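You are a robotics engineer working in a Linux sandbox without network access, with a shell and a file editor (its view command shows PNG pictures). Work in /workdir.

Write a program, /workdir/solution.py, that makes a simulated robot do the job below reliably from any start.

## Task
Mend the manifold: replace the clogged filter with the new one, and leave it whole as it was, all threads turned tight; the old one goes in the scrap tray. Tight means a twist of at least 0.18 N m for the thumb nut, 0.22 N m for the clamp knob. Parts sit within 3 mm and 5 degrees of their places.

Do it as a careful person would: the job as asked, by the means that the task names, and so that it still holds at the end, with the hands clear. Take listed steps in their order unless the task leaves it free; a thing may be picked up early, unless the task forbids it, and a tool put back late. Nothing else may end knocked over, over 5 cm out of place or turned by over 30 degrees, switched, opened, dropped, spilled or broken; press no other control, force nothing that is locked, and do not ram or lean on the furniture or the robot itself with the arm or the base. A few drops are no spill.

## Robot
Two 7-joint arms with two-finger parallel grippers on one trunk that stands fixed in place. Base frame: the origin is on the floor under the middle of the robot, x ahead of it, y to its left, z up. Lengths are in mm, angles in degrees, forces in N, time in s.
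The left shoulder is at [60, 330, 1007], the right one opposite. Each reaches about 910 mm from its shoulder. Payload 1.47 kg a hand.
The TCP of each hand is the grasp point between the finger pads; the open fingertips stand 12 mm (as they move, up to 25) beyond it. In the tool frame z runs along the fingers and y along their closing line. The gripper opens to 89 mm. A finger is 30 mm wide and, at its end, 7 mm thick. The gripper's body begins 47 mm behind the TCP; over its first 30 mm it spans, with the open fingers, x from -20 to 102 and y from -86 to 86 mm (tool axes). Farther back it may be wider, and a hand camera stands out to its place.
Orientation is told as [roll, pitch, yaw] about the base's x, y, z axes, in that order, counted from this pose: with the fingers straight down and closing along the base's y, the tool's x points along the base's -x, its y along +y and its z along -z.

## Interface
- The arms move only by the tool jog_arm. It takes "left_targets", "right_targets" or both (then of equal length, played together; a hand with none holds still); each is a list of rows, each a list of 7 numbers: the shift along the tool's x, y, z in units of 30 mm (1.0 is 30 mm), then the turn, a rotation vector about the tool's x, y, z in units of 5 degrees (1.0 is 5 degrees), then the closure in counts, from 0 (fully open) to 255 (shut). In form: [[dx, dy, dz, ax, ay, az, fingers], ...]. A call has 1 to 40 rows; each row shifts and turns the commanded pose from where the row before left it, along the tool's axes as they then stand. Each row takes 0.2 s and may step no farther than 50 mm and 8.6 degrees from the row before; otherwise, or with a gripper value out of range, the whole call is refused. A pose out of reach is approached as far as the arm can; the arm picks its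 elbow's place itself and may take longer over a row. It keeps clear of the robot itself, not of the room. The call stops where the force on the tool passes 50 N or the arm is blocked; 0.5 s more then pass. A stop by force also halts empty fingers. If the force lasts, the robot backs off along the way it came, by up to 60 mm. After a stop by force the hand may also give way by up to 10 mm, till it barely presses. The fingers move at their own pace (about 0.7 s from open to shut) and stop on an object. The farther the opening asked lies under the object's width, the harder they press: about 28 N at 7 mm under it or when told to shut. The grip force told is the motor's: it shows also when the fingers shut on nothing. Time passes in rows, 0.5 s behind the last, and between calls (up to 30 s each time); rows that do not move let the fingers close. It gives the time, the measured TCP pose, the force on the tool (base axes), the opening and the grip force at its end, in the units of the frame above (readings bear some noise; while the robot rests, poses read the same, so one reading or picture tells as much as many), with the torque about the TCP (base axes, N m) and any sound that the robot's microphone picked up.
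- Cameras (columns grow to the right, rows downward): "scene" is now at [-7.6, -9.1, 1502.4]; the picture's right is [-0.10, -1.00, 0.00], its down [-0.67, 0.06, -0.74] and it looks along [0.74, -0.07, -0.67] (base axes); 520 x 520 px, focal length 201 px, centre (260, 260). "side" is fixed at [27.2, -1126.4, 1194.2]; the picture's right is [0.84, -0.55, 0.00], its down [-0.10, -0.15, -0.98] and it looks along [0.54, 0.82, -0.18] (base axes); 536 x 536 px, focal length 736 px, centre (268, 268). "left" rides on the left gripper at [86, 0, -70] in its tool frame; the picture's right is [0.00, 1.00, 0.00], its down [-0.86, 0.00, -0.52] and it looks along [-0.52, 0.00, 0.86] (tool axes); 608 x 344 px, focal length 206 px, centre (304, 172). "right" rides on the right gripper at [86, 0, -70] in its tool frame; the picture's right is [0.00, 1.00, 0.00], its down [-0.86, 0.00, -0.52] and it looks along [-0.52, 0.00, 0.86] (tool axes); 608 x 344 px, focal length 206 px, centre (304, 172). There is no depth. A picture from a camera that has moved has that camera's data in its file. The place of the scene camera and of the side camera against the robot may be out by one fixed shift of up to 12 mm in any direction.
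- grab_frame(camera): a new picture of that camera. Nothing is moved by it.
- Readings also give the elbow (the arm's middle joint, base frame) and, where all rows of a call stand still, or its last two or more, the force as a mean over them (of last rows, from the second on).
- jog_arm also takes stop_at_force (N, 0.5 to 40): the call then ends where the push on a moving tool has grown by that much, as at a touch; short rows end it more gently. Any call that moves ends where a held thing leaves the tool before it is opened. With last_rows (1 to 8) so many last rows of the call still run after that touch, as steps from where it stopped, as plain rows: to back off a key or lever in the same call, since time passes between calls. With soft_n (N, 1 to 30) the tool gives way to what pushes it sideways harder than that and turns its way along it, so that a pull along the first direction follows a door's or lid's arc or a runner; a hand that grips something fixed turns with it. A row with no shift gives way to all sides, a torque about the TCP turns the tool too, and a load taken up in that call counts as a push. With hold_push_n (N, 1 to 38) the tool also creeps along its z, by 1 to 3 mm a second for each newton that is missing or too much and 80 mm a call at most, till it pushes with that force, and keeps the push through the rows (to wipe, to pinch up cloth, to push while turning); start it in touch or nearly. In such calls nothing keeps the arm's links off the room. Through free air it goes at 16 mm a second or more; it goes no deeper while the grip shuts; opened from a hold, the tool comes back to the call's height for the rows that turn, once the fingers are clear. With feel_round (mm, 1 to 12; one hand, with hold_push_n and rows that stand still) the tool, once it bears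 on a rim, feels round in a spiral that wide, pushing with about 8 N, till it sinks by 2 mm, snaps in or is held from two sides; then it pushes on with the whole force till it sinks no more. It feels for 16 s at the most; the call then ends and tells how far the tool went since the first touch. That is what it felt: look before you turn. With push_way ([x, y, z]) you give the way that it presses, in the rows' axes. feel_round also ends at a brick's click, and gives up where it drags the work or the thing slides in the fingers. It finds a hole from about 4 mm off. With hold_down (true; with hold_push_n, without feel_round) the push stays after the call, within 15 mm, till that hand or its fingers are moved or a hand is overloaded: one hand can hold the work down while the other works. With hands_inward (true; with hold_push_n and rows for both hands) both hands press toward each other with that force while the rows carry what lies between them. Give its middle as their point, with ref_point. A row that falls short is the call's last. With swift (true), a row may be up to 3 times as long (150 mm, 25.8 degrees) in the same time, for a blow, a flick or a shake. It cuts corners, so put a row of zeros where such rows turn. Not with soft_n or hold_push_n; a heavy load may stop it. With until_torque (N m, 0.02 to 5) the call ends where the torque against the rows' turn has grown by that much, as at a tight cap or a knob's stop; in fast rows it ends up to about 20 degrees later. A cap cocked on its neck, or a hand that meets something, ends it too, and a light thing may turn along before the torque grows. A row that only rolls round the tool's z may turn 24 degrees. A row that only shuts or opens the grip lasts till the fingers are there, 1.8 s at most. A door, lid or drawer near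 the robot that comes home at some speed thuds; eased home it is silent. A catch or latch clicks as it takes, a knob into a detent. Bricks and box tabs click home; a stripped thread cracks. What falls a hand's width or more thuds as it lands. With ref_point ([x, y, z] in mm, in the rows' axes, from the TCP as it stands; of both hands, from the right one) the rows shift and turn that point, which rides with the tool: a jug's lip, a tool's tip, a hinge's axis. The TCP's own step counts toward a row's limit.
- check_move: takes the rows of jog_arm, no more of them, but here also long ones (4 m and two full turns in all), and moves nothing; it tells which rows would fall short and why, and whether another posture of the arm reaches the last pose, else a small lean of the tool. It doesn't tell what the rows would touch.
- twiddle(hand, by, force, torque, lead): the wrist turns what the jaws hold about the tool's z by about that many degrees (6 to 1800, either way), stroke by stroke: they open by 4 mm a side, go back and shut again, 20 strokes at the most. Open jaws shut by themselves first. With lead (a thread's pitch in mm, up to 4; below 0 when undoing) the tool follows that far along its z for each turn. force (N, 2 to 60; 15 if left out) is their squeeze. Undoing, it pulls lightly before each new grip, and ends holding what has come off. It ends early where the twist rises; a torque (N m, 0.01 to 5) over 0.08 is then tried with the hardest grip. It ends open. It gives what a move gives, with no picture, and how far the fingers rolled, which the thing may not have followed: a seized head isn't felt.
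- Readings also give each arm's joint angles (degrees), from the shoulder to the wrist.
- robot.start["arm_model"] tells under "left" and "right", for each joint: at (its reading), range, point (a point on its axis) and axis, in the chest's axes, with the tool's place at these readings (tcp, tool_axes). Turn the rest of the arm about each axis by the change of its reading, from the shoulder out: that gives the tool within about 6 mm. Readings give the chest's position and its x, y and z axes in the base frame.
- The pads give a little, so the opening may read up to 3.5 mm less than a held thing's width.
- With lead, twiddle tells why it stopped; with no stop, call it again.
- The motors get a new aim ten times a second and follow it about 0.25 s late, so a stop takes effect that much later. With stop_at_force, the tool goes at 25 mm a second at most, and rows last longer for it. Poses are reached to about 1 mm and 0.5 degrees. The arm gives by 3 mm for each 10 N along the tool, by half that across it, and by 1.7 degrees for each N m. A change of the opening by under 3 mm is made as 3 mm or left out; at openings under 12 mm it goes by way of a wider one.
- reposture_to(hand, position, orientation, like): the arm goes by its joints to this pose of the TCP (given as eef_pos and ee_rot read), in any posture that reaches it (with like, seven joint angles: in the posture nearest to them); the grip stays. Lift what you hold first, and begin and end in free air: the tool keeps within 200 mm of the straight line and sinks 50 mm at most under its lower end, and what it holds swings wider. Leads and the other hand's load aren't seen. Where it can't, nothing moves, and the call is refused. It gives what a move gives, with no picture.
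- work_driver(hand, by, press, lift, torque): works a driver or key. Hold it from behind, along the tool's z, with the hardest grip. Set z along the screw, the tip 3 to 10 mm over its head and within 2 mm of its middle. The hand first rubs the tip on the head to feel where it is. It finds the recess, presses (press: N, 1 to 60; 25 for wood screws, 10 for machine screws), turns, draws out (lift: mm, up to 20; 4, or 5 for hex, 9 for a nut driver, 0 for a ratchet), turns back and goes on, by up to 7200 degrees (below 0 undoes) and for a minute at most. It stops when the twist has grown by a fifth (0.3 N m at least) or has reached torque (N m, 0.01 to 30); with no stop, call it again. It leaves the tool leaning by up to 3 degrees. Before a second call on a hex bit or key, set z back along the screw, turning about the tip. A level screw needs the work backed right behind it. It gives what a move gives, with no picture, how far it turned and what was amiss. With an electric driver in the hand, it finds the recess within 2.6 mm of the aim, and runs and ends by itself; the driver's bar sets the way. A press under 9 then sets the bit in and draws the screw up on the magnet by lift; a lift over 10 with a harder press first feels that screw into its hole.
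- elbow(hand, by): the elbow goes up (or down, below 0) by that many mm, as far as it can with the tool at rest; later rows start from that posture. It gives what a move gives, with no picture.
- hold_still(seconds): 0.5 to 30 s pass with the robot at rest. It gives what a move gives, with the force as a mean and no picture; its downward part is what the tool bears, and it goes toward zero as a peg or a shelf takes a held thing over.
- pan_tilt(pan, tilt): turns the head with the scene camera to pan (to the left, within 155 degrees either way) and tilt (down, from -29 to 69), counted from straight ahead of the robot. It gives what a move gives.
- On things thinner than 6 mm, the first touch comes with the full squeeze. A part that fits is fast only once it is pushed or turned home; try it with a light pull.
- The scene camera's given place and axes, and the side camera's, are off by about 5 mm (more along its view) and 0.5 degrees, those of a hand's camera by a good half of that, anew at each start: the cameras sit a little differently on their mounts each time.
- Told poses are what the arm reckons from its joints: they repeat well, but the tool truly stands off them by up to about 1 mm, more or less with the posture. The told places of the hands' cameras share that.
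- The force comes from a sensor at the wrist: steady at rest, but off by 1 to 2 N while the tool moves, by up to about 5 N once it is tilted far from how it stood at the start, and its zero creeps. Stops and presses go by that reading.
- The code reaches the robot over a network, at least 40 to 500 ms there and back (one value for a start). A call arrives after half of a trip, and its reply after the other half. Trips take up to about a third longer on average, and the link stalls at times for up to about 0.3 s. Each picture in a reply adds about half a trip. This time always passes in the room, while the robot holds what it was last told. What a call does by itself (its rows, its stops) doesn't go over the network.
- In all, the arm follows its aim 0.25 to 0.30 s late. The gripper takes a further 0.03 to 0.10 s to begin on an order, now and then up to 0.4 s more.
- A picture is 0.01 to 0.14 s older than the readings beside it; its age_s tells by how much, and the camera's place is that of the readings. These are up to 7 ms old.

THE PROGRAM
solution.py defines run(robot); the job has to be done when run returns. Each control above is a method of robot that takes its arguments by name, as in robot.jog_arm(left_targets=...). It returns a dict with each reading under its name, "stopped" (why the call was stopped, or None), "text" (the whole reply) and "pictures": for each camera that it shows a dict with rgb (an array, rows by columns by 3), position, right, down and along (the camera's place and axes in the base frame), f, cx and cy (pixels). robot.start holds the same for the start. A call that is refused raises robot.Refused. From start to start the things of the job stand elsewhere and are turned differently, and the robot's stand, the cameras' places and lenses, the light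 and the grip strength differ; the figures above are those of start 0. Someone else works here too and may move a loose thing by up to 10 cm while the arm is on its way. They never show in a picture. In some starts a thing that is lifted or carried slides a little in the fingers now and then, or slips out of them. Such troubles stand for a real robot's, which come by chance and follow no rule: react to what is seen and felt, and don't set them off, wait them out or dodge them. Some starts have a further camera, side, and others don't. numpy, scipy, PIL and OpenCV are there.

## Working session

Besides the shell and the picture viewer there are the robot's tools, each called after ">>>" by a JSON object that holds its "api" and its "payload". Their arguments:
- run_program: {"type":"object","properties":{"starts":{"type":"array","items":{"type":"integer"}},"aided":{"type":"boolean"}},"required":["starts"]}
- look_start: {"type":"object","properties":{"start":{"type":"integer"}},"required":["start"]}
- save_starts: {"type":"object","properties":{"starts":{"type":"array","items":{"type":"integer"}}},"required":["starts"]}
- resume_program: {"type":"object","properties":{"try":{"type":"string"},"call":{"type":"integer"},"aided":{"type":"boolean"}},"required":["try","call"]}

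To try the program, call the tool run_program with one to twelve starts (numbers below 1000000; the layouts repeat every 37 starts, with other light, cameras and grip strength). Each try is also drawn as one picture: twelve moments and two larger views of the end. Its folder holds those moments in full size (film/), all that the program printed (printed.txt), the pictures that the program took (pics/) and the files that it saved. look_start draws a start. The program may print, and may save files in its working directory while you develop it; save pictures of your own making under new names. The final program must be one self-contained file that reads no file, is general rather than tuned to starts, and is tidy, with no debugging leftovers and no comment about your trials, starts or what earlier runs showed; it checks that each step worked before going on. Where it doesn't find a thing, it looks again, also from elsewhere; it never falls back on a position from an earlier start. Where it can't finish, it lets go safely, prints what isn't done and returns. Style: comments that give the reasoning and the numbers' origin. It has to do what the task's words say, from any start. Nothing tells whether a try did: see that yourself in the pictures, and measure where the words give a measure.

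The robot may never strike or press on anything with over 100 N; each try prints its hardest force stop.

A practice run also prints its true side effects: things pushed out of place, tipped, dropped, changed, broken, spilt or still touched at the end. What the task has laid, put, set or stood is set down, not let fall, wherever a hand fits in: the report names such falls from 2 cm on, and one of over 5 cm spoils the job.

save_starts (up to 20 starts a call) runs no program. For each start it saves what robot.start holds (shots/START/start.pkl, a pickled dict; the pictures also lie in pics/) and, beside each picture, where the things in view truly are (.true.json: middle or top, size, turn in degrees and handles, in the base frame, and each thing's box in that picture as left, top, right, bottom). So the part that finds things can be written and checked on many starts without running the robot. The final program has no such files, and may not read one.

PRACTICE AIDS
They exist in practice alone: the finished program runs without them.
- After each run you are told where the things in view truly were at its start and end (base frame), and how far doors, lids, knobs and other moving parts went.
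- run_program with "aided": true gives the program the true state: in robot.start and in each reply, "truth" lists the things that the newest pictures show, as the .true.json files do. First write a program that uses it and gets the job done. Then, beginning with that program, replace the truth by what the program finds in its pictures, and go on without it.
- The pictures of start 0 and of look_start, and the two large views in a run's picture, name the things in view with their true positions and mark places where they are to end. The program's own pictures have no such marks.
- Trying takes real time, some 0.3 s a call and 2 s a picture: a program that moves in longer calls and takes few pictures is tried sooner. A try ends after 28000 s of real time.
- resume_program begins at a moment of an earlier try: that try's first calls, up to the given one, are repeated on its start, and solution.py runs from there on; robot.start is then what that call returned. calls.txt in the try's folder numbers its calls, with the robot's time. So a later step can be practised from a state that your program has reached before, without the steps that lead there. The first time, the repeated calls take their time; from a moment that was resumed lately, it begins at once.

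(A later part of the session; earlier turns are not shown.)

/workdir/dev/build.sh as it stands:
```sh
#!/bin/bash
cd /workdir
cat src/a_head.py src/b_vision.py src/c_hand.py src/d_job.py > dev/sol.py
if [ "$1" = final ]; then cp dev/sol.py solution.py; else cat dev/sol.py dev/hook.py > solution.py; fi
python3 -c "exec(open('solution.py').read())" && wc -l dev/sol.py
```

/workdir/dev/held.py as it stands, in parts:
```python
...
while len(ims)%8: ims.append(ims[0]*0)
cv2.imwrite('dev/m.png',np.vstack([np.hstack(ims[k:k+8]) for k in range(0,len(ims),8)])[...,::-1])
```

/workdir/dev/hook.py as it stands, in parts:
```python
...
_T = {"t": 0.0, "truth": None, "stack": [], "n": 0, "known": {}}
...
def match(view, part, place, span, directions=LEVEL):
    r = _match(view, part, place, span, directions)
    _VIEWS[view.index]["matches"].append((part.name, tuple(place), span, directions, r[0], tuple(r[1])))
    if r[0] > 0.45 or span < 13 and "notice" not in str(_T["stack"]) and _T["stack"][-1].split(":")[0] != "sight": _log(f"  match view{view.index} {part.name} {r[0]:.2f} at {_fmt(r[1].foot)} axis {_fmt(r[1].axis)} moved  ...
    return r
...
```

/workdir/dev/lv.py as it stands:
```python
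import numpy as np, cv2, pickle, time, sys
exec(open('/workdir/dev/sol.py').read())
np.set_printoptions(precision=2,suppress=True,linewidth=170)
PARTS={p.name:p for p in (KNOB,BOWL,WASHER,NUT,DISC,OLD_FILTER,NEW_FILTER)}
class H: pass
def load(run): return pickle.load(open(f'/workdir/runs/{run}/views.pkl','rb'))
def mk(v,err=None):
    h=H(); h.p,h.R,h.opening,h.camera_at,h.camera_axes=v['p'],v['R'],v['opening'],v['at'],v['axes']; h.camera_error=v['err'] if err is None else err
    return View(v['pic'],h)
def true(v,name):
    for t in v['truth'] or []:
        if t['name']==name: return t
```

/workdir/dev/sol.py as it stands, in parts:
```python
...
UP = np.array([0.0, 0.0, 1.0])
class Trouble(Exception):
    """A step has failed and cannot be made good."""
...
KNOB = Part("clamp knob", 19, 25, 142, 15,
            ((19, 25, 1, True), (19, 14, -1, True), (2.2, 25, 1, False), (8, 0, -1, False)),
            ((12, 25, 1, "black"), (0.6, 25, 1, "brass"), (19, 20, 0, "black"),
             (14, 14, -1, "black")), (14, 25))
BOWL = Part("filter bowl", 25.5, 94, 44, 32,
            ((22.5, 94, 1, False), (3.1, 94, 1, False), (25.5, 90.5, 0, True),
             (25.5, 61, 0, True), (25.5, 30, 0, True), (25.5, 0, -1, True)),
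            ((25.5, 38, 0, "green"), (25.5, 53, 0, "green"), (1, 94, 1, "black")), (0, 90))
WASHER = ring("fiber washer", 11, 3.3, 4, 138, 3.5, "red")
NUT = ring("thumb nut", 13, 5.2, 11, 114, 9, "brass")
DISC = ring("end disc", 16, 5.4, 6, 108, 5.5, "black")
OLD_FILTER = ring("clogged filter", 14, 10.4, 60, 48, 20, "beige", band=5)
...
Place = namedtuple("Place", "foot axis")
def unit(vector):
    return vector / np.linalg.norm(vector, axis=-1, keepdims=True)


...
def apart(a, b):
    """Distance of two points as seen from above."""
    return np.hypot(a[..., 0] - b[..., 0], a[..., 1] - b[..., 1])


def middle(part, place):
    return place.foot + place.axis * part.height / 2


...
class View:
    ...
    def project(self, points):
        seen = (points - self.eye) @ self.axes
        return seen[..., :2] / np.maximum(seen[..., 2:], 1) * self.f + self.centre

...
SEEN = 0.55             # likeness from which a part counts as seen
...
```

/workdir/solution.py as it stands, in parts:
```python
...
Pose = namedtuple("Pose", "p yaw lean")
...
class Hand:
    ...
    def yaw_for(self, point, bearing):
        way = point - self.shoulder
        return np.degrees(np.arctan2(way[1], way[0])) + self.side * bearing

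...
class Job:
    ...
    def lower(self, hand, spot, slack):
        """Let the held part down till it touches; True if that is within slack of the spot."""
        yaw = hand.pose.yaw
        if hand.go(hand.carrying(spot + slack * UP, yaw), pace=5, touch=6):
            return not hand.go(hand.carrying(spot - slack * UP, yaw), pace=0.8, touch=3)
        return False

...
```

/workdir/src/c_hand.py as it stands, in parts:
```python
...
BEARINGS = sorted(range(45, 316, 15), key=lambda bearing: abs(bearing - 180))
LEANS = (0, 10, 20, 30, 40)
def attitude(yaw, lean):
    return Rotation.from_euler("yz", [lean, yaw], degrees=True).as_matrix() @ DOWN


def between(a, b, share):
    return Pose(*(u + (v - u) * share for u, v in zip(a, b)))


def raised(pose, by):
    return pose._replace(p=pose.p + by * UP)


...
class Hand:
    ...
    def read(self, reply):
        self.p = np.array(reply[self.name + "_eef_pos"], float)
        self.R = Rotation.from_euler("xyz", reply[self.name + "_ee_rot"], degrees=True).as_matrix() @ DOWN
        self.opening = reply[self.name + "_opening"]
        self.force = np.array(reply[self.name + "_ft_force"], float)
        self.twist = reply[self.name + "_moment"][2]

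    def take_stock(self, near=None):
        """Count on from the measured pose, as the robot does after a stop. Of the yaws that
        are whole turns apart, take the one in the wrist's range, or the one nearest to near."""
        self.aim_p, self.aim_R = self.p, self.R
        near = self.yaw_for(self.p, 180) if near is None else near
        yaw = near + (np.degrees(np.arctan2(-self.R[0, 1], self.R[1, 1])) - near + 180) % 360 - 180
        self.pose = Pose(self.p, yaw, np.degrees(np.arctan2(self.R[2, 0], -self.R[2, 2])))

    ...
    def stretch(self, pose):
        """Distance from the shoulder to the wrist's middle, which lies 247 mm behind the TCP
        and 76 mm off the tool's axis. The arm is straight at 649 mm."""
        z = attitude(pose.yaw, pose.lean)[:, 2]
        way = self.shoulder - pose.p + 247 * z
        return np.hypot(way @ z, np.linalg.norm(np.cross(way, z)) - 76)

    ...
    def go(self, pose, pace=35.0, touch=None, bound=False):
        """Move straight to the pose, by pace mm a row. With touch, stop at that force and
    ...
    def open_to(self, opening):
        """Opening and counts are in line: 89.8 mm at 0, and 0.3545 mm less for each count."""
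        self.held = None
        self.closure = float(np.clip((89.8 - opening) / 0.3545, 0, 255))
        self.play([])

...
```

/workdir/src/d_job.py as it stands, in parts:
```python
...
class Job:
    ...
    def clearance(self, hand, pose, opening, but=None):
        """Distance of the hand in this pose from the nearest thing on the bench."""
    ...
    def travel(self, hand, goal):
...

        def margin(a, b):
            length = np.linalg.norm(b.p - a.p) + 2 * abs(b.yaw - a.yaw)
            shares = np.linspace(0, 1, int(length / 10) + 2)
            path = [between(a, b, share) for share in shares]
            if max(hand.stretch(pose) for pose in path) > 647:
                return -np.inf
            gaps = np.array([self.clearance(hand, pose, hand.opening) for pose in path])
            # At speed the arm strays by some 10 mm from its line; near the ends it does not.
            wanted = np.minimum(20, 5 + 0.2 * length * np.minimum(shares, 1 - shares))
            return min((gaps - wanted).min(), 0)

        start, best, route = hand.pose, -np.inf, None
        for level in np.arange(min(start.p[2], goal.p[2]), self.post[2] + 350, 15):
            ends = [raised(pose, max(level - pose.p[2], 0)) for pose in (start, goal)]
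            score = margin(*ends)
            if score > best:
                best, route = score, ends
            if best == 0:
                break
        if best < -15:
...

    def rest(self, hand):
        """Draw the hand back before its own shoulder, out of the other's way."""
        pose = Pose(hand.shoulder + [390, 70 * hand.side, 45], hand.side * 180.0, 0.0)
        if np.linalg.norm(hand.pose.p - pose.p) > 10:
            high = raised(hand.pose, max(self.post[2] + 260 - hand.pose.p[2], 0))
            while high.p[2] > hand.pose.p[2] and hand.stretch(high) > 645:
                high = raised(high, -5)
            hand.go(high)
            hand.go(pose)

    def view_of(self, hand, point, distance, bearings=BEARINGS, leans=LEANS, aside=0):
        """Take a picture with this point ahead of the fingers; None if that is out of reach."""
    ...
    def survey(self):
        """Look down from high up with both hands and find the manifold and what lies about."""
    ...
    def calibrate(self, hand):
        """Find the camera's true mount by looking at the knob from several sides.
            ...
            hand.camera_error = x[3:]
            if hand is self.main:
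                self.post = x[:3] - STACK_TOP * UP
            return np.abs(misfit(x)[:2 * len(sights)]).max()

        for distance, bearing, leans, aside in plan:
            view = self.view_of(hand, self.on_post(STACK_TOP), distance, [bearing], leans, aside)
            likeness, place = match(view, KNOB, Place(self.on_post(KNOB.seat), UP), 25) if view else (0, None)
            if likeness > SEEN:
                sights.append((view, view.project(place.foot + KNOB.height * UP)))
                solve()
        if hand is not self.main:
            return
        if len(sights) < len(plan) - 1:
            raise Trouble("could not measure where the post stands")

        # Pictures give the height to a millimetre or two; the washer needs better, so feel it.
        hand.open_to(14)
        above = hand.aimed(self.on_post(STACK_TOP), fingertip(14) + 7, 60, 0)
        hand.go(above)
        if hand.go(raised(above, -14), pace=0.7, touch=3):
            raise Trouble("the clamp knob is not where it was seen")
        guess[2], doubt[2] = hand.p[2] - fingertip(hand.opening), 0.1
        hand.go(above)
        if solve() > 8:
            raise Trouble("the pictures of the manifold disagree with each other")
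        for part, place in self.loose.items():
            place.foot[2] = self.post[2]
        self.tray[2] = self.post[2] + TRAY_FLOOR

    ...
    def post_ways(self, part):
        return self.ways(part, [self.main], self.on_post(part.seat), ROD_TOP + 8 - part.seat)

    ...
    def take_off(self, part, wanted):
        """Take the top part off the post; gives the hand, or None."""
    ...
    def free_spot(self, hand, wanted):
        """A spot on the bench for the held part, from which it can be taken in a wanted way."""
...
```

```bash
cd /workdir; cat > dev/t1.py <<'E'
exec(open('/workdir/dev/lv.py').read())
import glob
for run in sys.argv[1:]:
  run=run.split('/')[-1]; out=[]
  for i,v in enumerate(load(run)):
    if v['held']:
        n,foot,lean=v['held']; part=PARTS[n]; view=mk(v)
        place=Place(v['p']+v['R']@foot, v['R']@attitude(0,lean)[2])
        l,pl=match(view,part,place,12,place.axis[None])
        t=true(v,n); d=(pl.foot-place.foot)@place.axis
        e=(np.array(t.get('centre',t.get('top')))-middle(part,place)) if t else np.zeros(3)*np.nan
        if not v['stack'][-1].startswith('check'): d0,e0,l0=d,e,l
        elif abs(d-d0)>1.2 or abs(e[2]-e0[2])>1.2 or t and t.get('tilt',0)>1 or l<.55 or l0<.55: out.append(f"  {i} {n} {v['stack'][-2][:8]} lean {lean} l {l0:.2f} {l:.2f} seen {d-d0:.1f} true {e-e0} tilt {t and t.get('tilt')}")
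  print(run); print("\n".join(out))
E
python3 dev/t1.py runs/013_*
```

```text
013_start0
  15 fiber washer park: lean 0 l 0.51 0.71 seen 0.1 true [ 0.52  0.04 -0.1 ] tilt 0
013_start1
  15 fiber washer park: lean 0 l 0.55 0.70 seen 0.1 true [-0.55 -0.38  0.6 ] tilt 0
013_start11

013_start12

013_start2
  15 fiber washer park: lean 0 l 0.45 0.67 seen -0.3 true [-0.35  0.83 -0.3 ] tilt 1
013_start3
  15 fiber washer park: lean 0 l 0.52 0.74 seen 0.4 true [-0.56  0.65  0.3 ] tilt 0
013_start4

013_start5
  15 fiber washer park: lean 0 l 0.54 0.70 seen 0.4 true [0.01 0.   0.5 ] tilt 0
013_start6
  24 end disc park: lean 0 l 0.68 0.79 seen -1.4 true [-0.51 -0.6   0.1 ] tilt 0
  27 clogged filter put_in_t lean 30 l 0.82 0.90 seen -1.5 true [ 0.42  0.16 -0.33] tilt 0
013_start7
  15 fiber washer park: lean 0 l 0.54 0.70 seen 0.4 true [-0.4  -0.31  0.5 ] tilt 0
  27 clogged filter put_in_t lean 30 l 0.83 0.91 seen 1.5 true [ 0.7  -0.68 -0.13] tilt 0
013_start8
  17 fiber washer park: lean 0 l 0.49 0.49 seen -1.7 true [-0.7   0.26  0.2 ] tilt 0
  26 end disc park: lean 0 l 0.65 0.86 seen -1.3 true [ 0.3  -0.25 -0.5 ] tilt 0
  29 clogged filter put_in_t lean 20 l 0.71 0.76 seen 1.3 true [0.4  0.41 0.39] tilt 0
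  59 fiber washer put_on_p lean 0 l 0.74 0.50 seen 0.2 true [ 0.32 -0.5   0.1 ] tilt 0
013_start9
  15 fiber washer park: lean 0 l 0.48 0.71 seen -0.8 true [-0.88 -0.36  0.4 ] tilt 0
  24 end disc park: lean 0 l 0.65 0.87 seen -1.2 true [-0.47 -0.18  0.8 ] tilt 0
```

```bash
cd /workdir; cat > dev/t2.py <<'E'
exec(open('/workdir/dev/lv.py').read())
ims=[]
for run in sys.argv[1:]:
  run=run.split('/')[-1]; row=[]
  for i,v in enumerate(load(run)):
    if v['stack'] and v['stack'][0].startswith('calib'):
        m=v['matches'][0]; row.append(f"{m[4]:.2f}")
        if m[4]<0.62:
            view=mk(v); t=true(v,'clamp knob'); c=view.project(np.array(t['centre'])).astype(int)
            cr=lambda im: cv2.resize(cv2.copyMakeBorder(im,50,50,50,50,0)[c[1]+15:c[1]+85,c[0]+15:c[0]+85],None,fx=2.5,fy=2.5,interpolation=cv2.INTER_CUBIC)
            a=cr(v['pic']['rgb']).copy(); cv2.putText(a,f"{run[9:]} {i} {m[4]:.2f}",(2,12),0,0.45,(255,255,0),1)
            b=cr(np.uint8(np.dstack([view.colours['brass'],view.colours['black'],0*view.grey])*255))
            ims.append(np.vstack([a,b]))
  print(run,*row)
ims=ims[:16]
while len(ims)%8: ims.append(ims[0]*0)
cv2.imwrite('dev/m.png',np.vstack([np.hstack(ims[k:k+8]) for k in range(0,len(ims),8)])[...,::-1])
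E
python3 dev/t2.py runs/013_*; sed -n 1,22p runs/013_start11/trace.txt | cut -c1-200
```

```text
013_start0 0.46 0.86 0.76 0.92 0.86 0.95 0.46 0.46 0.92
013_start1 0.66 0.83 0.80 0.90 0.91 0.94 0.61 0.53 0.93
013_start11 0.45 0.43 0.82 0.87 0.90 0.93
013_start12 0.41 0.94 0.66 0.94 0.87 0.94 0.48 0.49 0.89
013_start2 0.68 0.91 0.87 0.91 0.90 0.93 0.64 0.59 0.86
013_start3 0.57 0.94 0.86 0.93 0.94 0.93 0.44 0.45 0.93
013_start4 0.48 0.90 0.72 0.91 0.86 0.91 0.41 0.47 0.93
013_start5 0.56 0.74 0.92 0.94 0.90 0.93 0.55 0.90 0.51
013_start6 0.47 0.87 0.59 0.92 0.91 0.92 0.42 0.49 0.93
013_start7 0.59 0.90 0.83 0.92 0.89 0.94 0.47 0.58 0.94
013_start8 0.54 0.83 0.76 0.90 0.92 0.93 0.39 0.43 0.89
013_start9 0.74 0.78 0.91 0.94 0.88 0.93 0.53 0.89 0.60
    0.0 #0   > survey()
    5.0 #2    go(left,([500.20 280.10 1102.10],90.00,0.00)) = True err [0.10 0.00 -0.40] z 1101.7 yaw 90 F [-0.10 0.30 -0.40] M 0.000 w 6.0
   10.1 #4    go(right,([500.20 -279.90 1102.10],-90.00,0.00)) = True err [-0.30 -0.40 0.40] z 1102.5 yaw -90 F [0.00 0.00 -0.20] M 0.000 w 7.1
   13.8 #5    go(left,([690.20 260.10 1072.10],180.00,31.00)) = True err [-0.40 -0.60 0.40] z 1072.5 yaw 180 F [0.30 -0.70 -0.30] M 0.040 w 5.6
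   13.8 #6      TRUTH bowl seal [640.0, 50.0, 782.0] tilt 0
   13.8 #6      TRUTH new filter [574.0, -52.0, 770.0] tilt 0
   13.8 #6      TRUTH filter bowl [640.0, 50.0, 831.0] tilt 0
   13.8 #6      TRUTH fiber washer [640.0, 50.0, 880.0] tilt 0
   13.8 #6      TRUTH clamp knob [640.0, 50.0, 894.0] tilt 0
   13.8 #6      TRUTH scrap [608.0, 254.0, 744.0] tilt None
   13.8 #6      TRUTH scrap tray [608.0, 254.0, 755.0] tilt 0
   13.8 #6      TRUTH leaflet [1029.0, 123.0, 873.0] tilt 0
   13.8 #6    view0 left
   18.0 #7    go(right,([690.20 -259.90 1072.10],-180.00,31.00)) = True err [0.40 0.30 0.80] z 1072.9 yaw -180 F [-0.20 0.20 -0.10] M -0.020 w 7.1
   18.0 #8    view1 right
   18.0 #8      match view0 clamp knob 0.75 at [645.15 54.89 886.00] axis [0.00 0.00 1.00] moved [1.15 -3.11 0.00]
   18.0 #8      match view1 clamp knob 0.66 at [640.66 50.02 886.00] axis [0.00 0.00 1.00] moved [-3.34 10.02 0.00]
   18.0 #8      match view1 new filter 0.79 at [576.03 -51.03 744.00] axis [0.00 0.00 1.00] moved [-1.97 1.97 0.00]
   18.0 #8   < survey = None post [645.15 54.89 744.00] tray [607.00 273.67 748.00] leaflet ([936.69 100.00 0.00],[0.95 0.32 0.00]) edge ([488.69 -62.00 0.00],[1.00 0.01 0.00])
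   18.0 #8   > calibrate(left)
   21.8 #10   go(right,([690.20 -259.90 1072.10],-180.00,31.00)) = True err [0.50 -0.50 -0.70] z 1071.4 yaw -180 F [-0.40 0.00 0.20] M 0.000 w 7.1
   24.4 #11   go(right,([450.20 -399.90 1052.10],-180.00,0.00)) = True err [-0.50 0.00 0.60] z 1052.7 yaw -180 F [-0.10 0.10 0.20] M 0.000 w 7.1
```

View /workdir/dev/m.png

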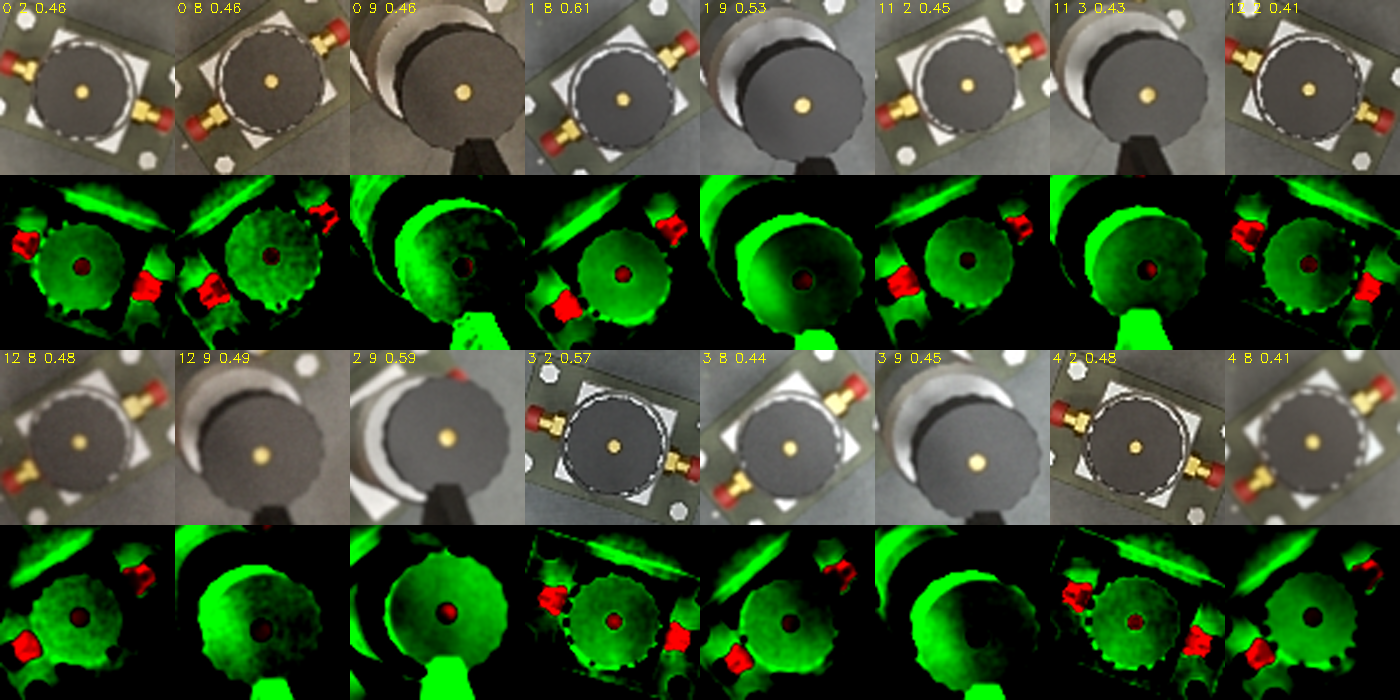

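```bash
cd /workdir; python3 - <<'E'
import re,glob
# any truth jumps of things not in hand?
for f in sorted(glob.glob('runs/013_*/trace.txt')):
    big=[l.strip()[:150] for l in open(f) if 'match' in l and float(l.split(' at ')[0].split()[-1])>0.55 and 'moved' in l and max(abs(float(x)) for x in l.split('moved [')[1].strip().strip(']').split())>14 and float(l.split()[0])>100]
    print(f[5:16],big[:4])
d=open('src/d_job.py').read()
a=d.index('        start, best, route = hand.pose'); b=d.index('    def rest(self')
d=d[:a]+'''        def climb(pose, level):
            """Straight up as far as the arm reaches, then on up while drawing in."""
            straight = pose
            while straight.p[2] < level and hand.stretch(raised(straight, 5)) < 644:
                straight = raised(straight, min(5, level - straight.p[2]))
            top = raised(straight, max(level - straight.p[2], 0))
            while hand.stretch(top) > 645:
                top = top._replace(p=top.p + 3 * unit((hand.shoulder - top.p) * [1, 1, 0]))
            return [straight, top]

        start, best, route = hand.pose, -np.inf, None
        for level in np.arange(min(start.p[2], goal.p[2]), self.post[2] + 350, 15):
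            way = climb(start, level) + climb(goal, level)[::-1]
            score = margin(way)
            if score > best:
                best, route = score, way
            if best == 0:
                break
        if best < -15:
            raise Trouble(f"there is no free way for the {hand.name} hand")
        for pose in (*route, goal):
            if distance(hand.pose, pose) > 0.01:
                hand.go(pose)

'''+d[b:]
a=d.index('        def margin(a, b):'); b=d.index('        def climb(')
d=d[:a]+'''        def margin(way):
            path = [between(a, b, share) for a, b in zip(way, way[1:])
                    for share in np.linspace(0, 1, int(distance(a, b) / 10) + 2)]
            if max(hand.stretch(pose) for pose in path) > 647:
                return -np.inf
            # At speed the arm strays by some 10 mm from its line; near the ends it does not.
            return min(0, *(self.clearance(hand, pose, hand.opening)
                            - min(20, 5 + 0.2 * min(distance(pose, way[0]), distance(pose, way[-1])))
                            for pose in path))

'''+d[b:]
d=d.replace("if likeness > SEEN:\n                sights.append","if likeness > 0.35:\n                sights.append")
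open('src/d_job.py','w').write(d)
c=open('src/c_hand.py').read()
c=c.replace('''def raised(pose, by):''','''def distance(a, b):
    """How far the hand's outline moves between two poses; it lies about 115 mm out."""
    return np.linalg.norm(b.p - a.p) + 2 * np.hypot(b.yaw - a.yaw, b.lean - a.lean)


def raised(pose, by):''')
open('src/c_hand.py','w').write(c)
E
grep -n "distance" src/*.py | cut -c1-140
cat > dev/drop.py <<'E'

# ==== drop experiment ====
_rng = np.random.default_rng()
def _truth_of(job, name):
    for cam in ("scene",):
        for t in job.robot.grab_frame(camera=cam).get("truth") or []:
            if t["name"] == name: return t
def _drop(job, hand, wanted=()):
    part = hand.held.part
    spot = job.free_spot(hand, ())
    at = _rng.uniform(5, 110)
    way = unit((spot - job.post) * [1, 1, 0])
    hand.go(raised(hand.pose, 12))
    rows = []
    for i in range(5):
        s = hand.aim_R.T @ (35 * way) / 30
        rows.append([*map(float, s), 0, 0, 0, float(hand.closure if 35 * (i + 1) < at + 35 else max(hand.closure - 70, 0))])
    rep = job.robot.jog_arm(**{hand.name + "_targets": rows}); hand.read(rep); hand.take_stock(); hand.held = None
    hand.open_to(2 * part.radius + 20)
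    job.robot.hold_still(seconds=3)
    t = None
    for k in range(3):
        v = job.view_of(hand, job.post + way * 80, 260, BEARINGS[4 * k:], LEANS[k:])
        t = next((t for t in _T["truth"] or [] if t["name"] == part.name), None) or _truth_of(job, part.name)
        if t: break
    if t is None:
        print(part.name, "LOST"); return True
    c = np.array(t["centre"], float)
    print(part.name, "at", int(at), "rel", (c - job.post).round().astype(int).tolist(), "tilt", t.get("tilt"))
    job.loose[part] = Place(c - UP * part.height / 2, UP)
    for d, bs, ls in ((150, BEARINGS, LEANS), (70, [120, 105, 135, 90, 240], LEANS), (70, [210, 225, 195, 240, 180], LEANS)):
        try: job.view_of(hand, c, d, bs, ls)
        except Trouble as e: print(e)
    return True
def _work(job):
    job.survey(); job.calibrate(job.main)
    for part in (KNOB, WASHER, BOWL, NUT, DISC, OLD_FILTER):
        hand = job.take_off(part, job.post_ways(part))
        _drop(job, hand)
Job.work = _work
E
```

```text
013_start0/ []
013_start1/ []
013_start11 []
013_start12 []
013_start2/ []
013_start3/ []
013_start4/ []
013_start5/ []
013_start6/ []
013_start7/ []
013_start8/ []
013_start9/ []
src/c_hand.py:25:def distance(a, b):
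src/c_hand.py:100:    def aimed(self, point, distance, bearing, lean, aside=0):
src/c_hand.py:101:        """The pose whose z axis points at this point from this distance."""
src/c_hand.py:103:        return Pose(point - attitude(yaw, lean) @ [0, aside, distance], yaw, lean)
src/d_job.py:76:                    for share in np.linspace(0, 1, int(distance(a, b) / 10) + 2)]
src/d_job.py:81:                            - min(20, 5 + 0.2 * min(distance(pose, way[0]), distance(pose, way[-1])))
src/d_job.py:105:            if distance(hand.pose, pose) > 0.01:
src/d_job.py:118:    def view_of(self, hand, point, distance, bearings=BEARINGS, leans=LEANS, aside=0):
src/d_job.py:120:        poses = (hand.aimed(point, distance, b, lean, aside) for lean in leans for b in bearings)
src/d_job.py:179:        # (distance, bearing, leans, aside): the views off to the sides show the camera's
src/d_job.py:202:        for distance, bearing, leans, aside in plan:
src/d_job.py:203:            view = self.view_of(hand, self.on_post(STACK_TOP), distance, [bearing], leans, aside)
src/d_job.py:263:        for point, distance, bearings in aims:
src/d_job.py:265:                view = self.view_of(looker, point, distance, bearings, LEANS[1:])
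```

```bash
cd /workdir; sed -i 's/^def distance(a, b):/def sweep(a, b):/' src/c_hand.py; sed -i 's/int(distance(a, b)/int(sweep(a, b)/; s/min(distance(pose, way\[0\]), distance(pose, way\[-1\]))/min(sweep(pose, way[0]), sweep(pose, way[-1]))/; s/if distance(hand.pose, pose)/if sweep(hand.pose, pose)/' src/d_job.py; dev/build.sh; cat dev/drop.py >> solution.py
```

```text
1078 dev/sol.py
```

>>> {"api": "run_program", "payload": {"starts": [4,11,12,13,15,16,18,20], "aided": true}}

```text
start 4: the program ran to its end; ended at 207 s after 111 calls; force stops 2, the hardest at 53 N; side effects: mf washer on the floor; mf knob on the floor; picture: runs/014_start4/film.png
truly, at the start (base frame, mm): bowl seal middle [640.0, -100.0, 782.0], turned -90.0 degrees; new filter middle [671.0, -242.0, 770.0], turned -87.0 degrees; filter bowl middle [640.0, -100.0, 831.0], turned -90.0 degrees; clamp knob middle [640.0, -100.0, 894.0], turned -90.0 degrees; scrap top [690.0, 248.0, 744.0], turned -100.0 degrees
truly, at the end (base frame, mm): bowl seal middle [640.0, -100.0, 782.0], turned -90.0 degrees; new filter middle [671.0, -242.0, 770.0], turned -87.0 degrees; filter bowl middle [640.0, -100.0, 831.0], turned -90.0 degrees; fiber washer middle [264.0, -253.0, 2.0], turned -52.0 degrees; clamp knob middle [204.0, -207.0, 15.0], turned -27.0 degrees; scrap top [690.0, 248.0, 744.0], turned -100.0 degrees; scrap tray middle [690.0, 248.0, 755.0], turned -100.0 degrees
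clamp knob at 32 rel [-435, -107, -725] tilt 52
the right arm was stopped on its way
fiber washer at 33 rel [-376, -153, -738] tilt 0
the right arm was stopped on its way
Not done: the right arm fell short of a pose
t 206.9 calls 111 views 12 cpu 2

start 11: the program ran to its end; ended at 188 s after 92 calls; force stops 0; side effects: none; picture: runs/014_start11/film.png
truly, at the start (base frame, mm): bowl seal middle [640.0, 50.0, 782.0], turned -90.0 degrees; new filter middle [574.0, -52.0, 770.0], turned 37.0 degrees; filter bowl middle [640.0, 50.0, 831.0], turned -90.0 degrees; fiber washer middle [640.0, 50.0, 880.0], turned -90.0 degrees; clamp knob middle [640.0, 50.0, 894.0], turned -90.0 degrees; scrap top [608.0, 254.0, 744.0], turned -109.0 degrees
truly, at the end (base frame, mm): bowl seal middle [640.0, 50.0, 782.0], turned -90.0 degrees; new filter middle [574.0, -52.0, 770.0], turned 37.0 degrees; filter bowl middle [640.0, 50.0, 831.0], turned -90.0 degrees; fiber washer middle [640.0, 50.0, 880.0], turned -90.0 degrees; clamp knob middle [769.0, 389.0, 752.0], turned -137.0 degrees; scrap top [608.0, 254.0, 744.0], turned -109.0 degrees; scrap tray middle [608.0, 254.0, 755.0], turned -109.0 degrees; leaflet middle [1029.0, 123.0, 873.0], turned -72.0 degrees
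Not done: there is no free way for the left hand
t 187.3 calls 92 views 9 cpu 1

start 12: the program ran to its end; ended at 447 s after 254 calls; force stops 0; side effects: mf old was dropped, not set down; picture: runs/014_start12/film.png
truly, at the start (base frame, mm): bowl seal middle [690.0, -50.0, 782.0], turned -90.0 degrees; new filter middle [770.0, -395.0, 770.0], turned -107.0 degrees; filter bowl middle [690.0, -50.0, 831.0], turned -90.0 degrees; fiber washer middle [690.0, -50.0, 880.0], turned -90.0 degrees; clamp knob middle [690.0, -50.0, 894.0], turned -90.0 degrees; scrap top [680.0, 163.0, 744.0], turned -121.0 degrees
truly, at the end (base frame, mm): 
clamp knob at 55 rel [-82, -117, 11] tilt 180
fiber washer at 18 rel [62, -165, 1] tilt 0
filter bowl LOST
thumb nut LOST
end disc LOST
clogged filter LOST
t 446.1 calls 254 views 34 cpu 3

start 13: the program ran to its end; ended at 551 s after 260 calls; force stops 0; side effects: mf nut on the floor; mf old was dropped, not set down; picture: runs/014_start13/film.png
truly, at the start (base frame, mm): bowl seal middle [640.0, 50.0, 782.0], turned -90.0 degrees; new filter middle [672.0, -106.0, 770.0], turned -147.0 degrees; filter bowl middle [640.0, 50.0, 831.0], turned -90.0 degrees; fiber washer middle [640.0, 50.0, 880.0], turned -90.0 degrees; clamp knob middle [640.0, 50.0, 894.0], turned -90.0 degrees; scrap top [653.0, 340.0, 744.0], turned -61.0 degrees
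truly, at the end (base frame, mm): bowl seal middle [640.0, 50.0, 782.0], turned -90.0 degrees; filter core middle [640.0, 50.0, 818.0], turned -90.0 degrees; new filter middle [673.0, -107.0, 770.0], turned -145.0 degrees; end disc middle [620.0, -36.0, 743.0], turned -88.0 degrees; filter bowl middle [697.0, 221.0, 765.0], turned 154.0 degrees; fiber washer middle [610.0, 180.0, 742.0], turned -111.0 degrees; clamp knob middle [760.0, 230.0, 752.0], turned 31.0 degrees; clogged filter middle [623.0, -67.0, 754.0], turned -62.0 degrees; scrap top [652.0, 375.0, 744.0], turned -65.0 degrees; leaflet middle [896.0, 55.0, 873.0], turned -83.0 degrees
clamp knob at 88 rel [111, 184, 11] tilt 180
fiber washer at 103 rel [-27, 132, 1] tilt 0
filter bowl at 27 rel [57, 171, 24] tilt 90
thumb nut LOST
end disc at 39 rel [-22, -96, 2] tilt 0
clogged filter at 80 rel [-17, -117, 13] tilt 90
t 549.8 calls 260 views 37 cpu 4

start 15: the program ran to its end; ended at 390 s after 220 calls; force stops 0; side effects: mf knob on the floor; picture: runs/014_start15/film.png
truly, at the start (base frame, mm): bowl seal middle [640.0, 0.0, 782.0], turned -90.0 degrees; new filter middle [703.0, -281.0, 770.0], turned 79.0 degrees; filter bowl middle [640.0, 0.0, 831.0], turned -90.0 degrees; fiber washer middle [640.0, 0.0, 880.0], turned -90.0 degrees; clamp knob middle [640.0, 0.0, 894.0], turned -90.0 degrees; scrap top [662.0, 263.0, 744.0], turned -71.0 degrees
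truly, at the end (base frame, mm): bowl seal middle [640.0, 0.0, 782.0], turned -90.0 degrees; new filter middle [703.0, -281.0, 770.0], turned 79.0 degrees; end disc middle [596.0, -107.0, 743.0], turned -90.0 degrees; filter bowl middle [737.0, 161.0, 765.0], turned 17.0 degrees; fiber washer middle [560.0, 58.0, 742.0], turned -175.0 degrees; thumb nut middle [635.0, 110.0, 745.0], turned 120.0 degrees; clamp knob middle [-1410.0, 883.0, 12.0], turned -132.0 degrees; clogged filter middle [640.0, 0.0, 818.0], turned -90.0 degrees; scrap top [662.0, 264.0, 744.0], turned -71.0 degrees; leaflet middle [878.0, 87.0, 873.0], turned -87.0 degrees
clamp knob at 23 rel [-2050, 883, -728] tilt 180
fiber washer at 6 rel [-80, 58, 2] tilt 0
filter bowl at 84 rel [97, 161, 25] tilt 90
thumb nut at 25 rel [-5, 110, 5] tilt 0
Not done: there is no free way for the left hand
t 390.1 calls 220 views 26 cpu 3

start 16: the program ran to its end; ended at 514 s after 259 calls; force stops 0; side effects: mf bowl on the floor; mf old was dropped, not set down; picture: runs/014_start16/film.png
truly, at the start (base frame, mm): bowl seal middle [640.0, -100.0, 782.0], turned -90.0 degrees; new filter middle [743.0, -312.0, 770.0], turned -57.0 degrees; filter bowl middle [640.0, -100.0, 831.0], turned -90.0 degrees; fiber washer middle [640.0, -100.0, 880.0], turned -90.0 degrees; clamp knob middle [640.0, -100.0, 894.0], turned -90.0 degrees; scrap top [675.0, 145.0, 744.0], turned -99.0 degrees
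truly, at the end (base frame, mm): bowl seal middle [640.0, -100.0, 782.0], turned -90.0 degrees; filter core middle [640.0, -100.0, 818.0], turned -90.0 degrees; new filter middle [743.0, -312.0, 770.0], turned -57.0 degrees; end disc middle [619.0, -178.0, 753.0], turned -77.0 degrees; filter bowl middle [344.0, -235.0, 25.0], turned -71.0 degrees; fiber washer middle [617.0, -235.0, 742.0], turned -85.0 degrees; thumb nut middle [620.0, -194.0, 745.0], turned 171.0 degrees; clamp knob middle [543.0, -195.0, 752.0], turned -59.0 degrees; clogged filter middle [589.0, -275.0, 754.0], turned -19.0 degrees; scrap top [675.0, 145.0, 744.0], turned -99.0 degrees; scrap tray middle [675.0, 145.0, 755.0], turned -99.0 degrees; leaflet middle [933.0, 1.0, 873.0], turned -106.0 degrees
clamp knob at 83 rel [-97, -94, 11] tilt 180
fiber washer at 75 rel [-23, -134, 1] tilt 0
filter bowl at 32 rel [-296, -134, -716] tilt 90
the right arm fell short of a pose
thumb nut at 51 rel [-20, -93, 4] tilt 0
end disc at 57 rel [-21, -77, 12] tilt 19
clogged filter at 73 rel [-51, -174, 13] tilt 90
t 513.2 calls 259 views 35 cpu 5

start 18: the program ran to its end; ended at 427 s after 242 calls; force stops 0; side effects: mf bowl on the floor; mf knob on the floor; mf old was dropped, not set down; picture: runs/014_start18/film.png
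truly, at the start (base frame, mm): bowl seal middle [640.0, -50.0, 782.0], turned -90.0 degrees; new filter middle [723.0, -433.0, 770.0], turned -27.0 degrees; filter bowl middle [640.0, -50.0, 831.0], turned -90.0 degrees; fiber washer middle [640.0, -50.0, 880.0], turned -90.0 degrees; clamp knob middle [640.0, -50.0, 894.0], turned -90.0 degrees; scrap top [717.0, 252.0, 744.0], turned -83.0 degrees
truly, at the end (base frame, mm): bowl seal middle [640.0, -50.0, 782.0], turned -90.0 degrees; new filter middle [723.0, -433.0, 770.0], turned -27.0 degrees; end disc middle [673.0, -221.0, 743.0], turned -87.0 degrees; filter bowl middle [366.0, 71.0, 25.0], turned -66.0 degrees; fiber washer middle [589.0, -176.0, 751.0], turned -157.0 degrees; clamp knob middle [19.0, -716.0, 12.0], turned 89.0 degrees; clogged filter middle [605.0, 279.0, 754.0], turned 3.0 degrees; scrap top [717.0, 252.0, 744.0], turned -83.0 degrees; scrap tray middle [717.0, 252.0, 755.0], turned -83.0 degrees; leaflet middle [905.0, 41.0, 873.0], turned -91.0 degrees
clamp knob at 98 rel [-621, -666, -728] tilt 180
fiber washer at 77 rel [-51, -126, 11] tilt 90
filter bowl at 8 rel [-274, 121, -715] tilt 90
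thumb nut at 6 rel [48, -56, 11] tilt 151
end disc at 102 rel [33, -171, 3] tilt 0
clogged filter at 31 rel [-35, 329, 14] tilt 90
t 426.9 calls 242 views 32 cpu 3

start 20: the program ran to its end; ended at 293 s after 141 calls; force stops 0; side effects: mf bowl on the floor; picture: runs/014_start20/film.png
truly, at the start (base frame, mm): bowl seal middle [640.0, -150.0, 782.0], turned -90.0 degrees; new filter middle [714.0, -28.0, 770.0], turned -7.0 degrees; filter bowl middle [640.0, -150.0, 831.0], turned -90.0 degrees; fiber washer middle [640.0, -150.0, 880.0], turned -90.0 degrees; clamp knob middle [640.0, -150.0, 894.0], turned -90.0 degrees; scrap top [617.0, 214.0, 744.0], turned -67.0 degrees
truly, at the end (base frame, mm): bowl seal middle [640.0, -150.0, 782.0], turned -90.0 degrees; new filter middle [714.0, -28.0, 770.0], turned -7.0 degrees; filter bowl middle [46.0, -314.0, 25.0], turned 80.0 degrees; fiber washer middle [605.0, -236.0, 742.0], turned -81.0 degrees; clamp knob middle [605.0, -539.0, 752.0], turned 177.0 degrees; clogged filter middle [640.0, -150.0, 818.0], turned -90.0 degrees; scrap top [617.0, 214.0, 744.0], turned -67.0 degrees; scrap tray middle [617.0, 214.0, 755.0], turned -67.0 degrees
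clamp knob at 46 rel [-35, -389, 11] tilt 180
fiber washer at 69 rel [-35, -86, 1] tilt 0
filter bowl at 95 rel [-594, -164, -716] tilt 90
the right arm fell short of a pose
Not done: the right arm fell short of a pose
t 292.4 calls 141 views 20 cpu 4
```

```bash
cd /workdir; cat > dev/t3.py <<'E'
exec(open('/workdir/dev/lv.py').read())
ims=[]
for run in sys.argv[1:]:
  run=run.split('/')[-1]; seen={}
  for i,v in enumerate(load(run)):
    if v['held'] or not v['truth']: continue
    for t in v['truth']:
        if t['name'] in PARTS and 'centre' in t:
            c=np.array(t['centre'],float); d=np.linalg.norm(c-v['p'])
            if 60<d<80 and c[2]>700 and c[2]<800 and (t.get('tilt',0)>3 or apart(c,v['post'])<100) and seen.get(t['name'],0)<1:
                seen[t['name']]=seen.get(t['name'],0)+1
                a=cv2.resize(v['pic']['rgb'][40:260,184:424],None,fx=1.2,fy=1.2,interpolation=cv2.INTER_CUBIC).copy()
                cv2.putText(a,f"{run[9:]} v{i} {t['name']} {t.get('tilt')}",(2,12),0,0.45,(255,255,0),1); ims.append(a)
print(t)
ims=ims[:15]
while len(ims)%5: ims.append(ims[0]*0)
cv2.imwrite('dev/m.png',np.vstack([np.hstack(ims[k:k+5]) for k in range(0,len(ims),5)])[...,::-1])
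E
python3 dev/t3.py runs/014_*; for s in 11 15; do tail -n 5 runs/014_start$s/trace.txt | cut -c1-170; done; grep -B3 -A3 STOP runs/014_start4/trace.txt | cut -c1-200 | head -20
```

```text
{'name': 'scrap tray', 'centre': [690.0, 248.0, 755.0], 'size': [150.0, 110.0, 30.0], 'yaw': -100.0, 'tilt': 0, 'foot_top_z': [740.0, 770.0]}
  177.6 #88   go(left,([640.28 49.21 938.40],289.19,0),pace=4,touch=15) = True err [0.52 0.49 1.10] z 939.5 yaw 289 F [0.60 -0.10 -1.30] M 0.010 w 38.1
  177.6 #88  < take_off = left 
  177.6 #88  > free_spot(left,())
  177.6 #88  < free_spot = [730.15 169.56 740.44] 
  178.8 #89  go(left,([640.28 49.21 950.40],289.19,0)) = True err [0.12 0.59 -0.50] z 949.9 yaw 289 F [0.30 0.00 -0.90] M 0.010 w 38.1
  382.3 #216 < take_off = left 
  382.3 #216 > free_spot(left,())
  382.3 #216 < free_spot = [579.75 -140.28 740.34] 
  383.3 #217 go(left,([639.68 -0.24 941.20],150.33,0)) = True err [-0.28 0.64 1.00] z 942.2 yaw 150 F [-0.90 0.50 0.00] M 0.000 w 31.9
  385.1 #218   SOUND heard: thud
  173.3 #93  go(right,([615.81 -176.33 1000.30],-164.55,0)) = True err [-0.21 0.63 0.20] z 1000.5 yaw -165 F [-0.20 0.20 -0.50] M -0.010 w 57.6
  173.3 #94    TRUTH clamp knob [205.0, -207.0, 15.0] tilt 52
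  173.3 #94  view9 right
  178.1 #95     STOP stopped in row 14 (right hand): the force on the tool passed its limit at 53 N (the readings are from after the stop); the commanded pose is now the measured one
  178.1 #95  ! go(right,([205.00 -207.00 390.00],-139.72,0)) Trouble the right arm was stopped on its way
  178.1 #95  > take_off(fiber washer,((right,0),(right,10),(right,20),(right,30),(right,40)))
  180.3 #96   go(right,([394.00 -191.90 854.70],-151.20,0.20)) = True err [0.00 0.60 -0.20] z 854.5 yaw -151 F [-0.10 0.00 0.10] M -0.010 w 57.6
--
  201.3 #109   TRUTH fiber washer [264.0, -253.0, 2.0] tilt 0
  201.3 #109   TRUTH clamp knob [204.0, -207.0, 15.0] tilt 53
  201.3 #109 view11 right
  204.7 #110    STOP stopped in row 11 (right hand): the force on the tool passed its limit at 50 N (the readings are from after the stop); the commanded pose is now the measured one
  204.7 #110 ! go(right,([264.00 -253.00 452.00],-159.35,0)) Trouble the right arm was stopped on its way
  204.7 #110 > take_off(filter bowl,((right,0),(right,10),(right,20),(right,30),(right,40)))
  206.9 #111  ! go(right,([457.90 -222.80 938.90],-163.37,2.50)) Trouble the right arm fell short of a pose
```

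View /workdir/dev/m.png

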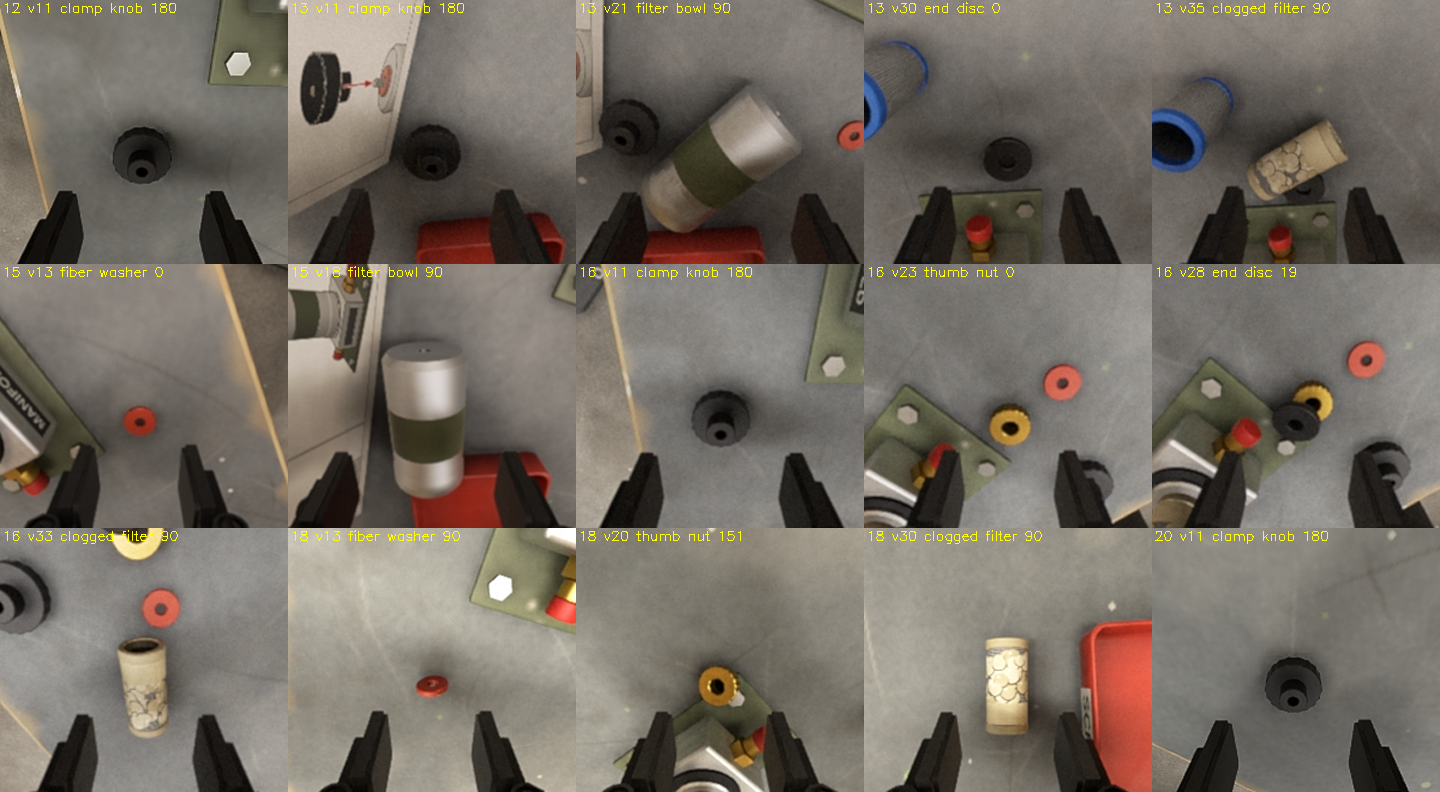

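```bash
cd /workdir; dev/build.sh; cat >> solution.py <<'E'

def _work(job):
    for hand in job.hands:
        hand.open_to(6)
        hand.go(Pose(hand.shoulder + [440, -50 * hand.side, 95], hand.side * 90.0, 0.0))
    for hand in job.hands:
        hand.go(Pose(hand.shoulder + [390, 70 * hand.side, 45], hand.side * 180.0, 0.0))
    hand = job.hands[1]
    hand.go(Pose(np.array([600., -250, 900]), -170., 0.))
    shown = False
    for p in ([540, -300, 780], [620, -100, 780], [600, 60, 780], [720, -350, 780]):
        p = np.array(p, float); print(p)
        for lean in (-50, -40, -25, 45, 62, 75):
            out = []
            for b in (35, 60, 90, 135, 180, 225, 270, 300, 325):
                goal = Pose(p, hand.yaw_for(p, b), float(lean))
                rows = []; P, R = hand.aim_p, hand.aim_R
                for i in range(1, 21):
                    q, y, l = between(hand.pose, goal, i / 20); Q = attitude(y, l)
                    rows.append([*map(float, R.T @ (q - P) / 30), *map(float, Rotation.from_matrix(R.T @ Q).as_rotvec(degrees=True) / 5), hand.closure]); P, R = q, Q
                t = job.robot.r.check_move(right_targets=rows)["text"]
                bad = "short" in t and "no row" not in t.lower()
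                if not shown or (bad and shown == 1): print(t[:300]); shown += 1
                out.append(("x" if bad else "o") + ("+" if hand.stretch(goal) < 645 else "-"))
            print(lean, *out)
Job.work = _work
E
```

```text
1078 dev/sol.py
```

>>> {"api": "run_program", "payload": {"starts": [0], "aided": true}}

```text
start 0: the program ran to its end; ended at 48 s after 223 calls; force stops 0; side effects: none; picture: runs/015_start0/film.png
truly, at the start (base frame, mm): bowl seal middle [690.0, -100.0, 782.0], turned -90.0 degrees; new filter middle [576.0, -181.0, 770.0], turned -146.0 degrees; filter bowl middle [690.0, -100.0, 831.0], turned -90.0 degrees; fiber washer middle [690.0, -100.0, 880.0], turned -90.0 degrees; clamp knob middle [690.0, -100.0, 894.0], turned -90.0 degrees; scrap top [745.0, 180.0, 744.0], turned -55.0 degrees
truly, at the end (base frame, mm): bowl seal middle [690.0, -100.0, 782.0], turned -90.0 degrees; new filter middle [576.0, -181.0, 770.0], turned -146.0 degrees; filter bowl middle [690.0, -100.0, 831.0], turned -90.0 degrees; fiber washer middle [690.0, -100.0, 880.0], turned -90.0 degrees; clamp knob middle [690.0, -100.0, 894.0], turned -90.0 degrees; scrap top [745.0, 180.0, 744.0], turned -55.0 degrees; leaflet middle [988.0, -203.0, 873.0], turned -86.0 degrees
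[ 540. -300.  780.]
every row is in reach
-50 o+ o+ o+ o+ o+ o+ o+ o+ o+
-40 o+ o+ o+ o+ o+ o+ o+ o+ o+
-25 o+ o+ o+ o+ o+ o+ o+ o+ o+
45 o+ o+ o+ o+ o+ o+ o+ o+ o+
62 o+ o+ o+ o+ o+ o+ o+ o+ o+
right hand would fall short: row 20 (row 20: the arm is stretched; short by 5.0 mm and 6.0 degrees; no clear posture reaches the last pose from here; it does with the tool turned by [7.0, -4.0, -29.0] degrees about the base axes)
75 x- o+ o+ o+ o+ o+ o+ o+ x-
[ 620. -100.  780.]
-50 o+ o+ o+ x- x- x- o+ o+ o+
-40 o+ o+ o+ x- x- x- o+ o+ o+
-25 o+ o+ o+ o+ o+ o+ o+ o+ o+
45 x- o+ o+ o+ o+ o+ o+ o+ x-
62 x- x- o+ o+ o+ o+ o+ x- x-
75 x- x- o+ o+ o+ o+ o+ x- x-
[600.  60. 780.]
-50 o+ o+ o+ x- x- x- o+ o+ o+
-40 o+ o+ o+ x- x- x- o+ o+ o+
-25 o+ o+ o+ x- x- x- o+ o+ o+
45 x- x- o+ o+ o+ o+ o+ x- x-
62 x- x- o+ o+ o+ o+ o+ x- x-
75 x- x- x- o+ o+ o+ x- x- x-
[ 720. -350.  780.]
-50 o+ o+ o+ x- x- x- o+ o+ o+
-40 o+ o+ o+ x- x- x- o+ o+ o+
-25 o+ o+ o+ x- x- x- o+ o+ o+
45 x- x- o+ o+ o+ o+ o+ x- x-
62 x- x- o+ o+ o+ o+ o+ x- x-
75 x- x- o- o+ o+ o+ o- x- x-
t 18.8 calls 7 views 0 cpu 1
```

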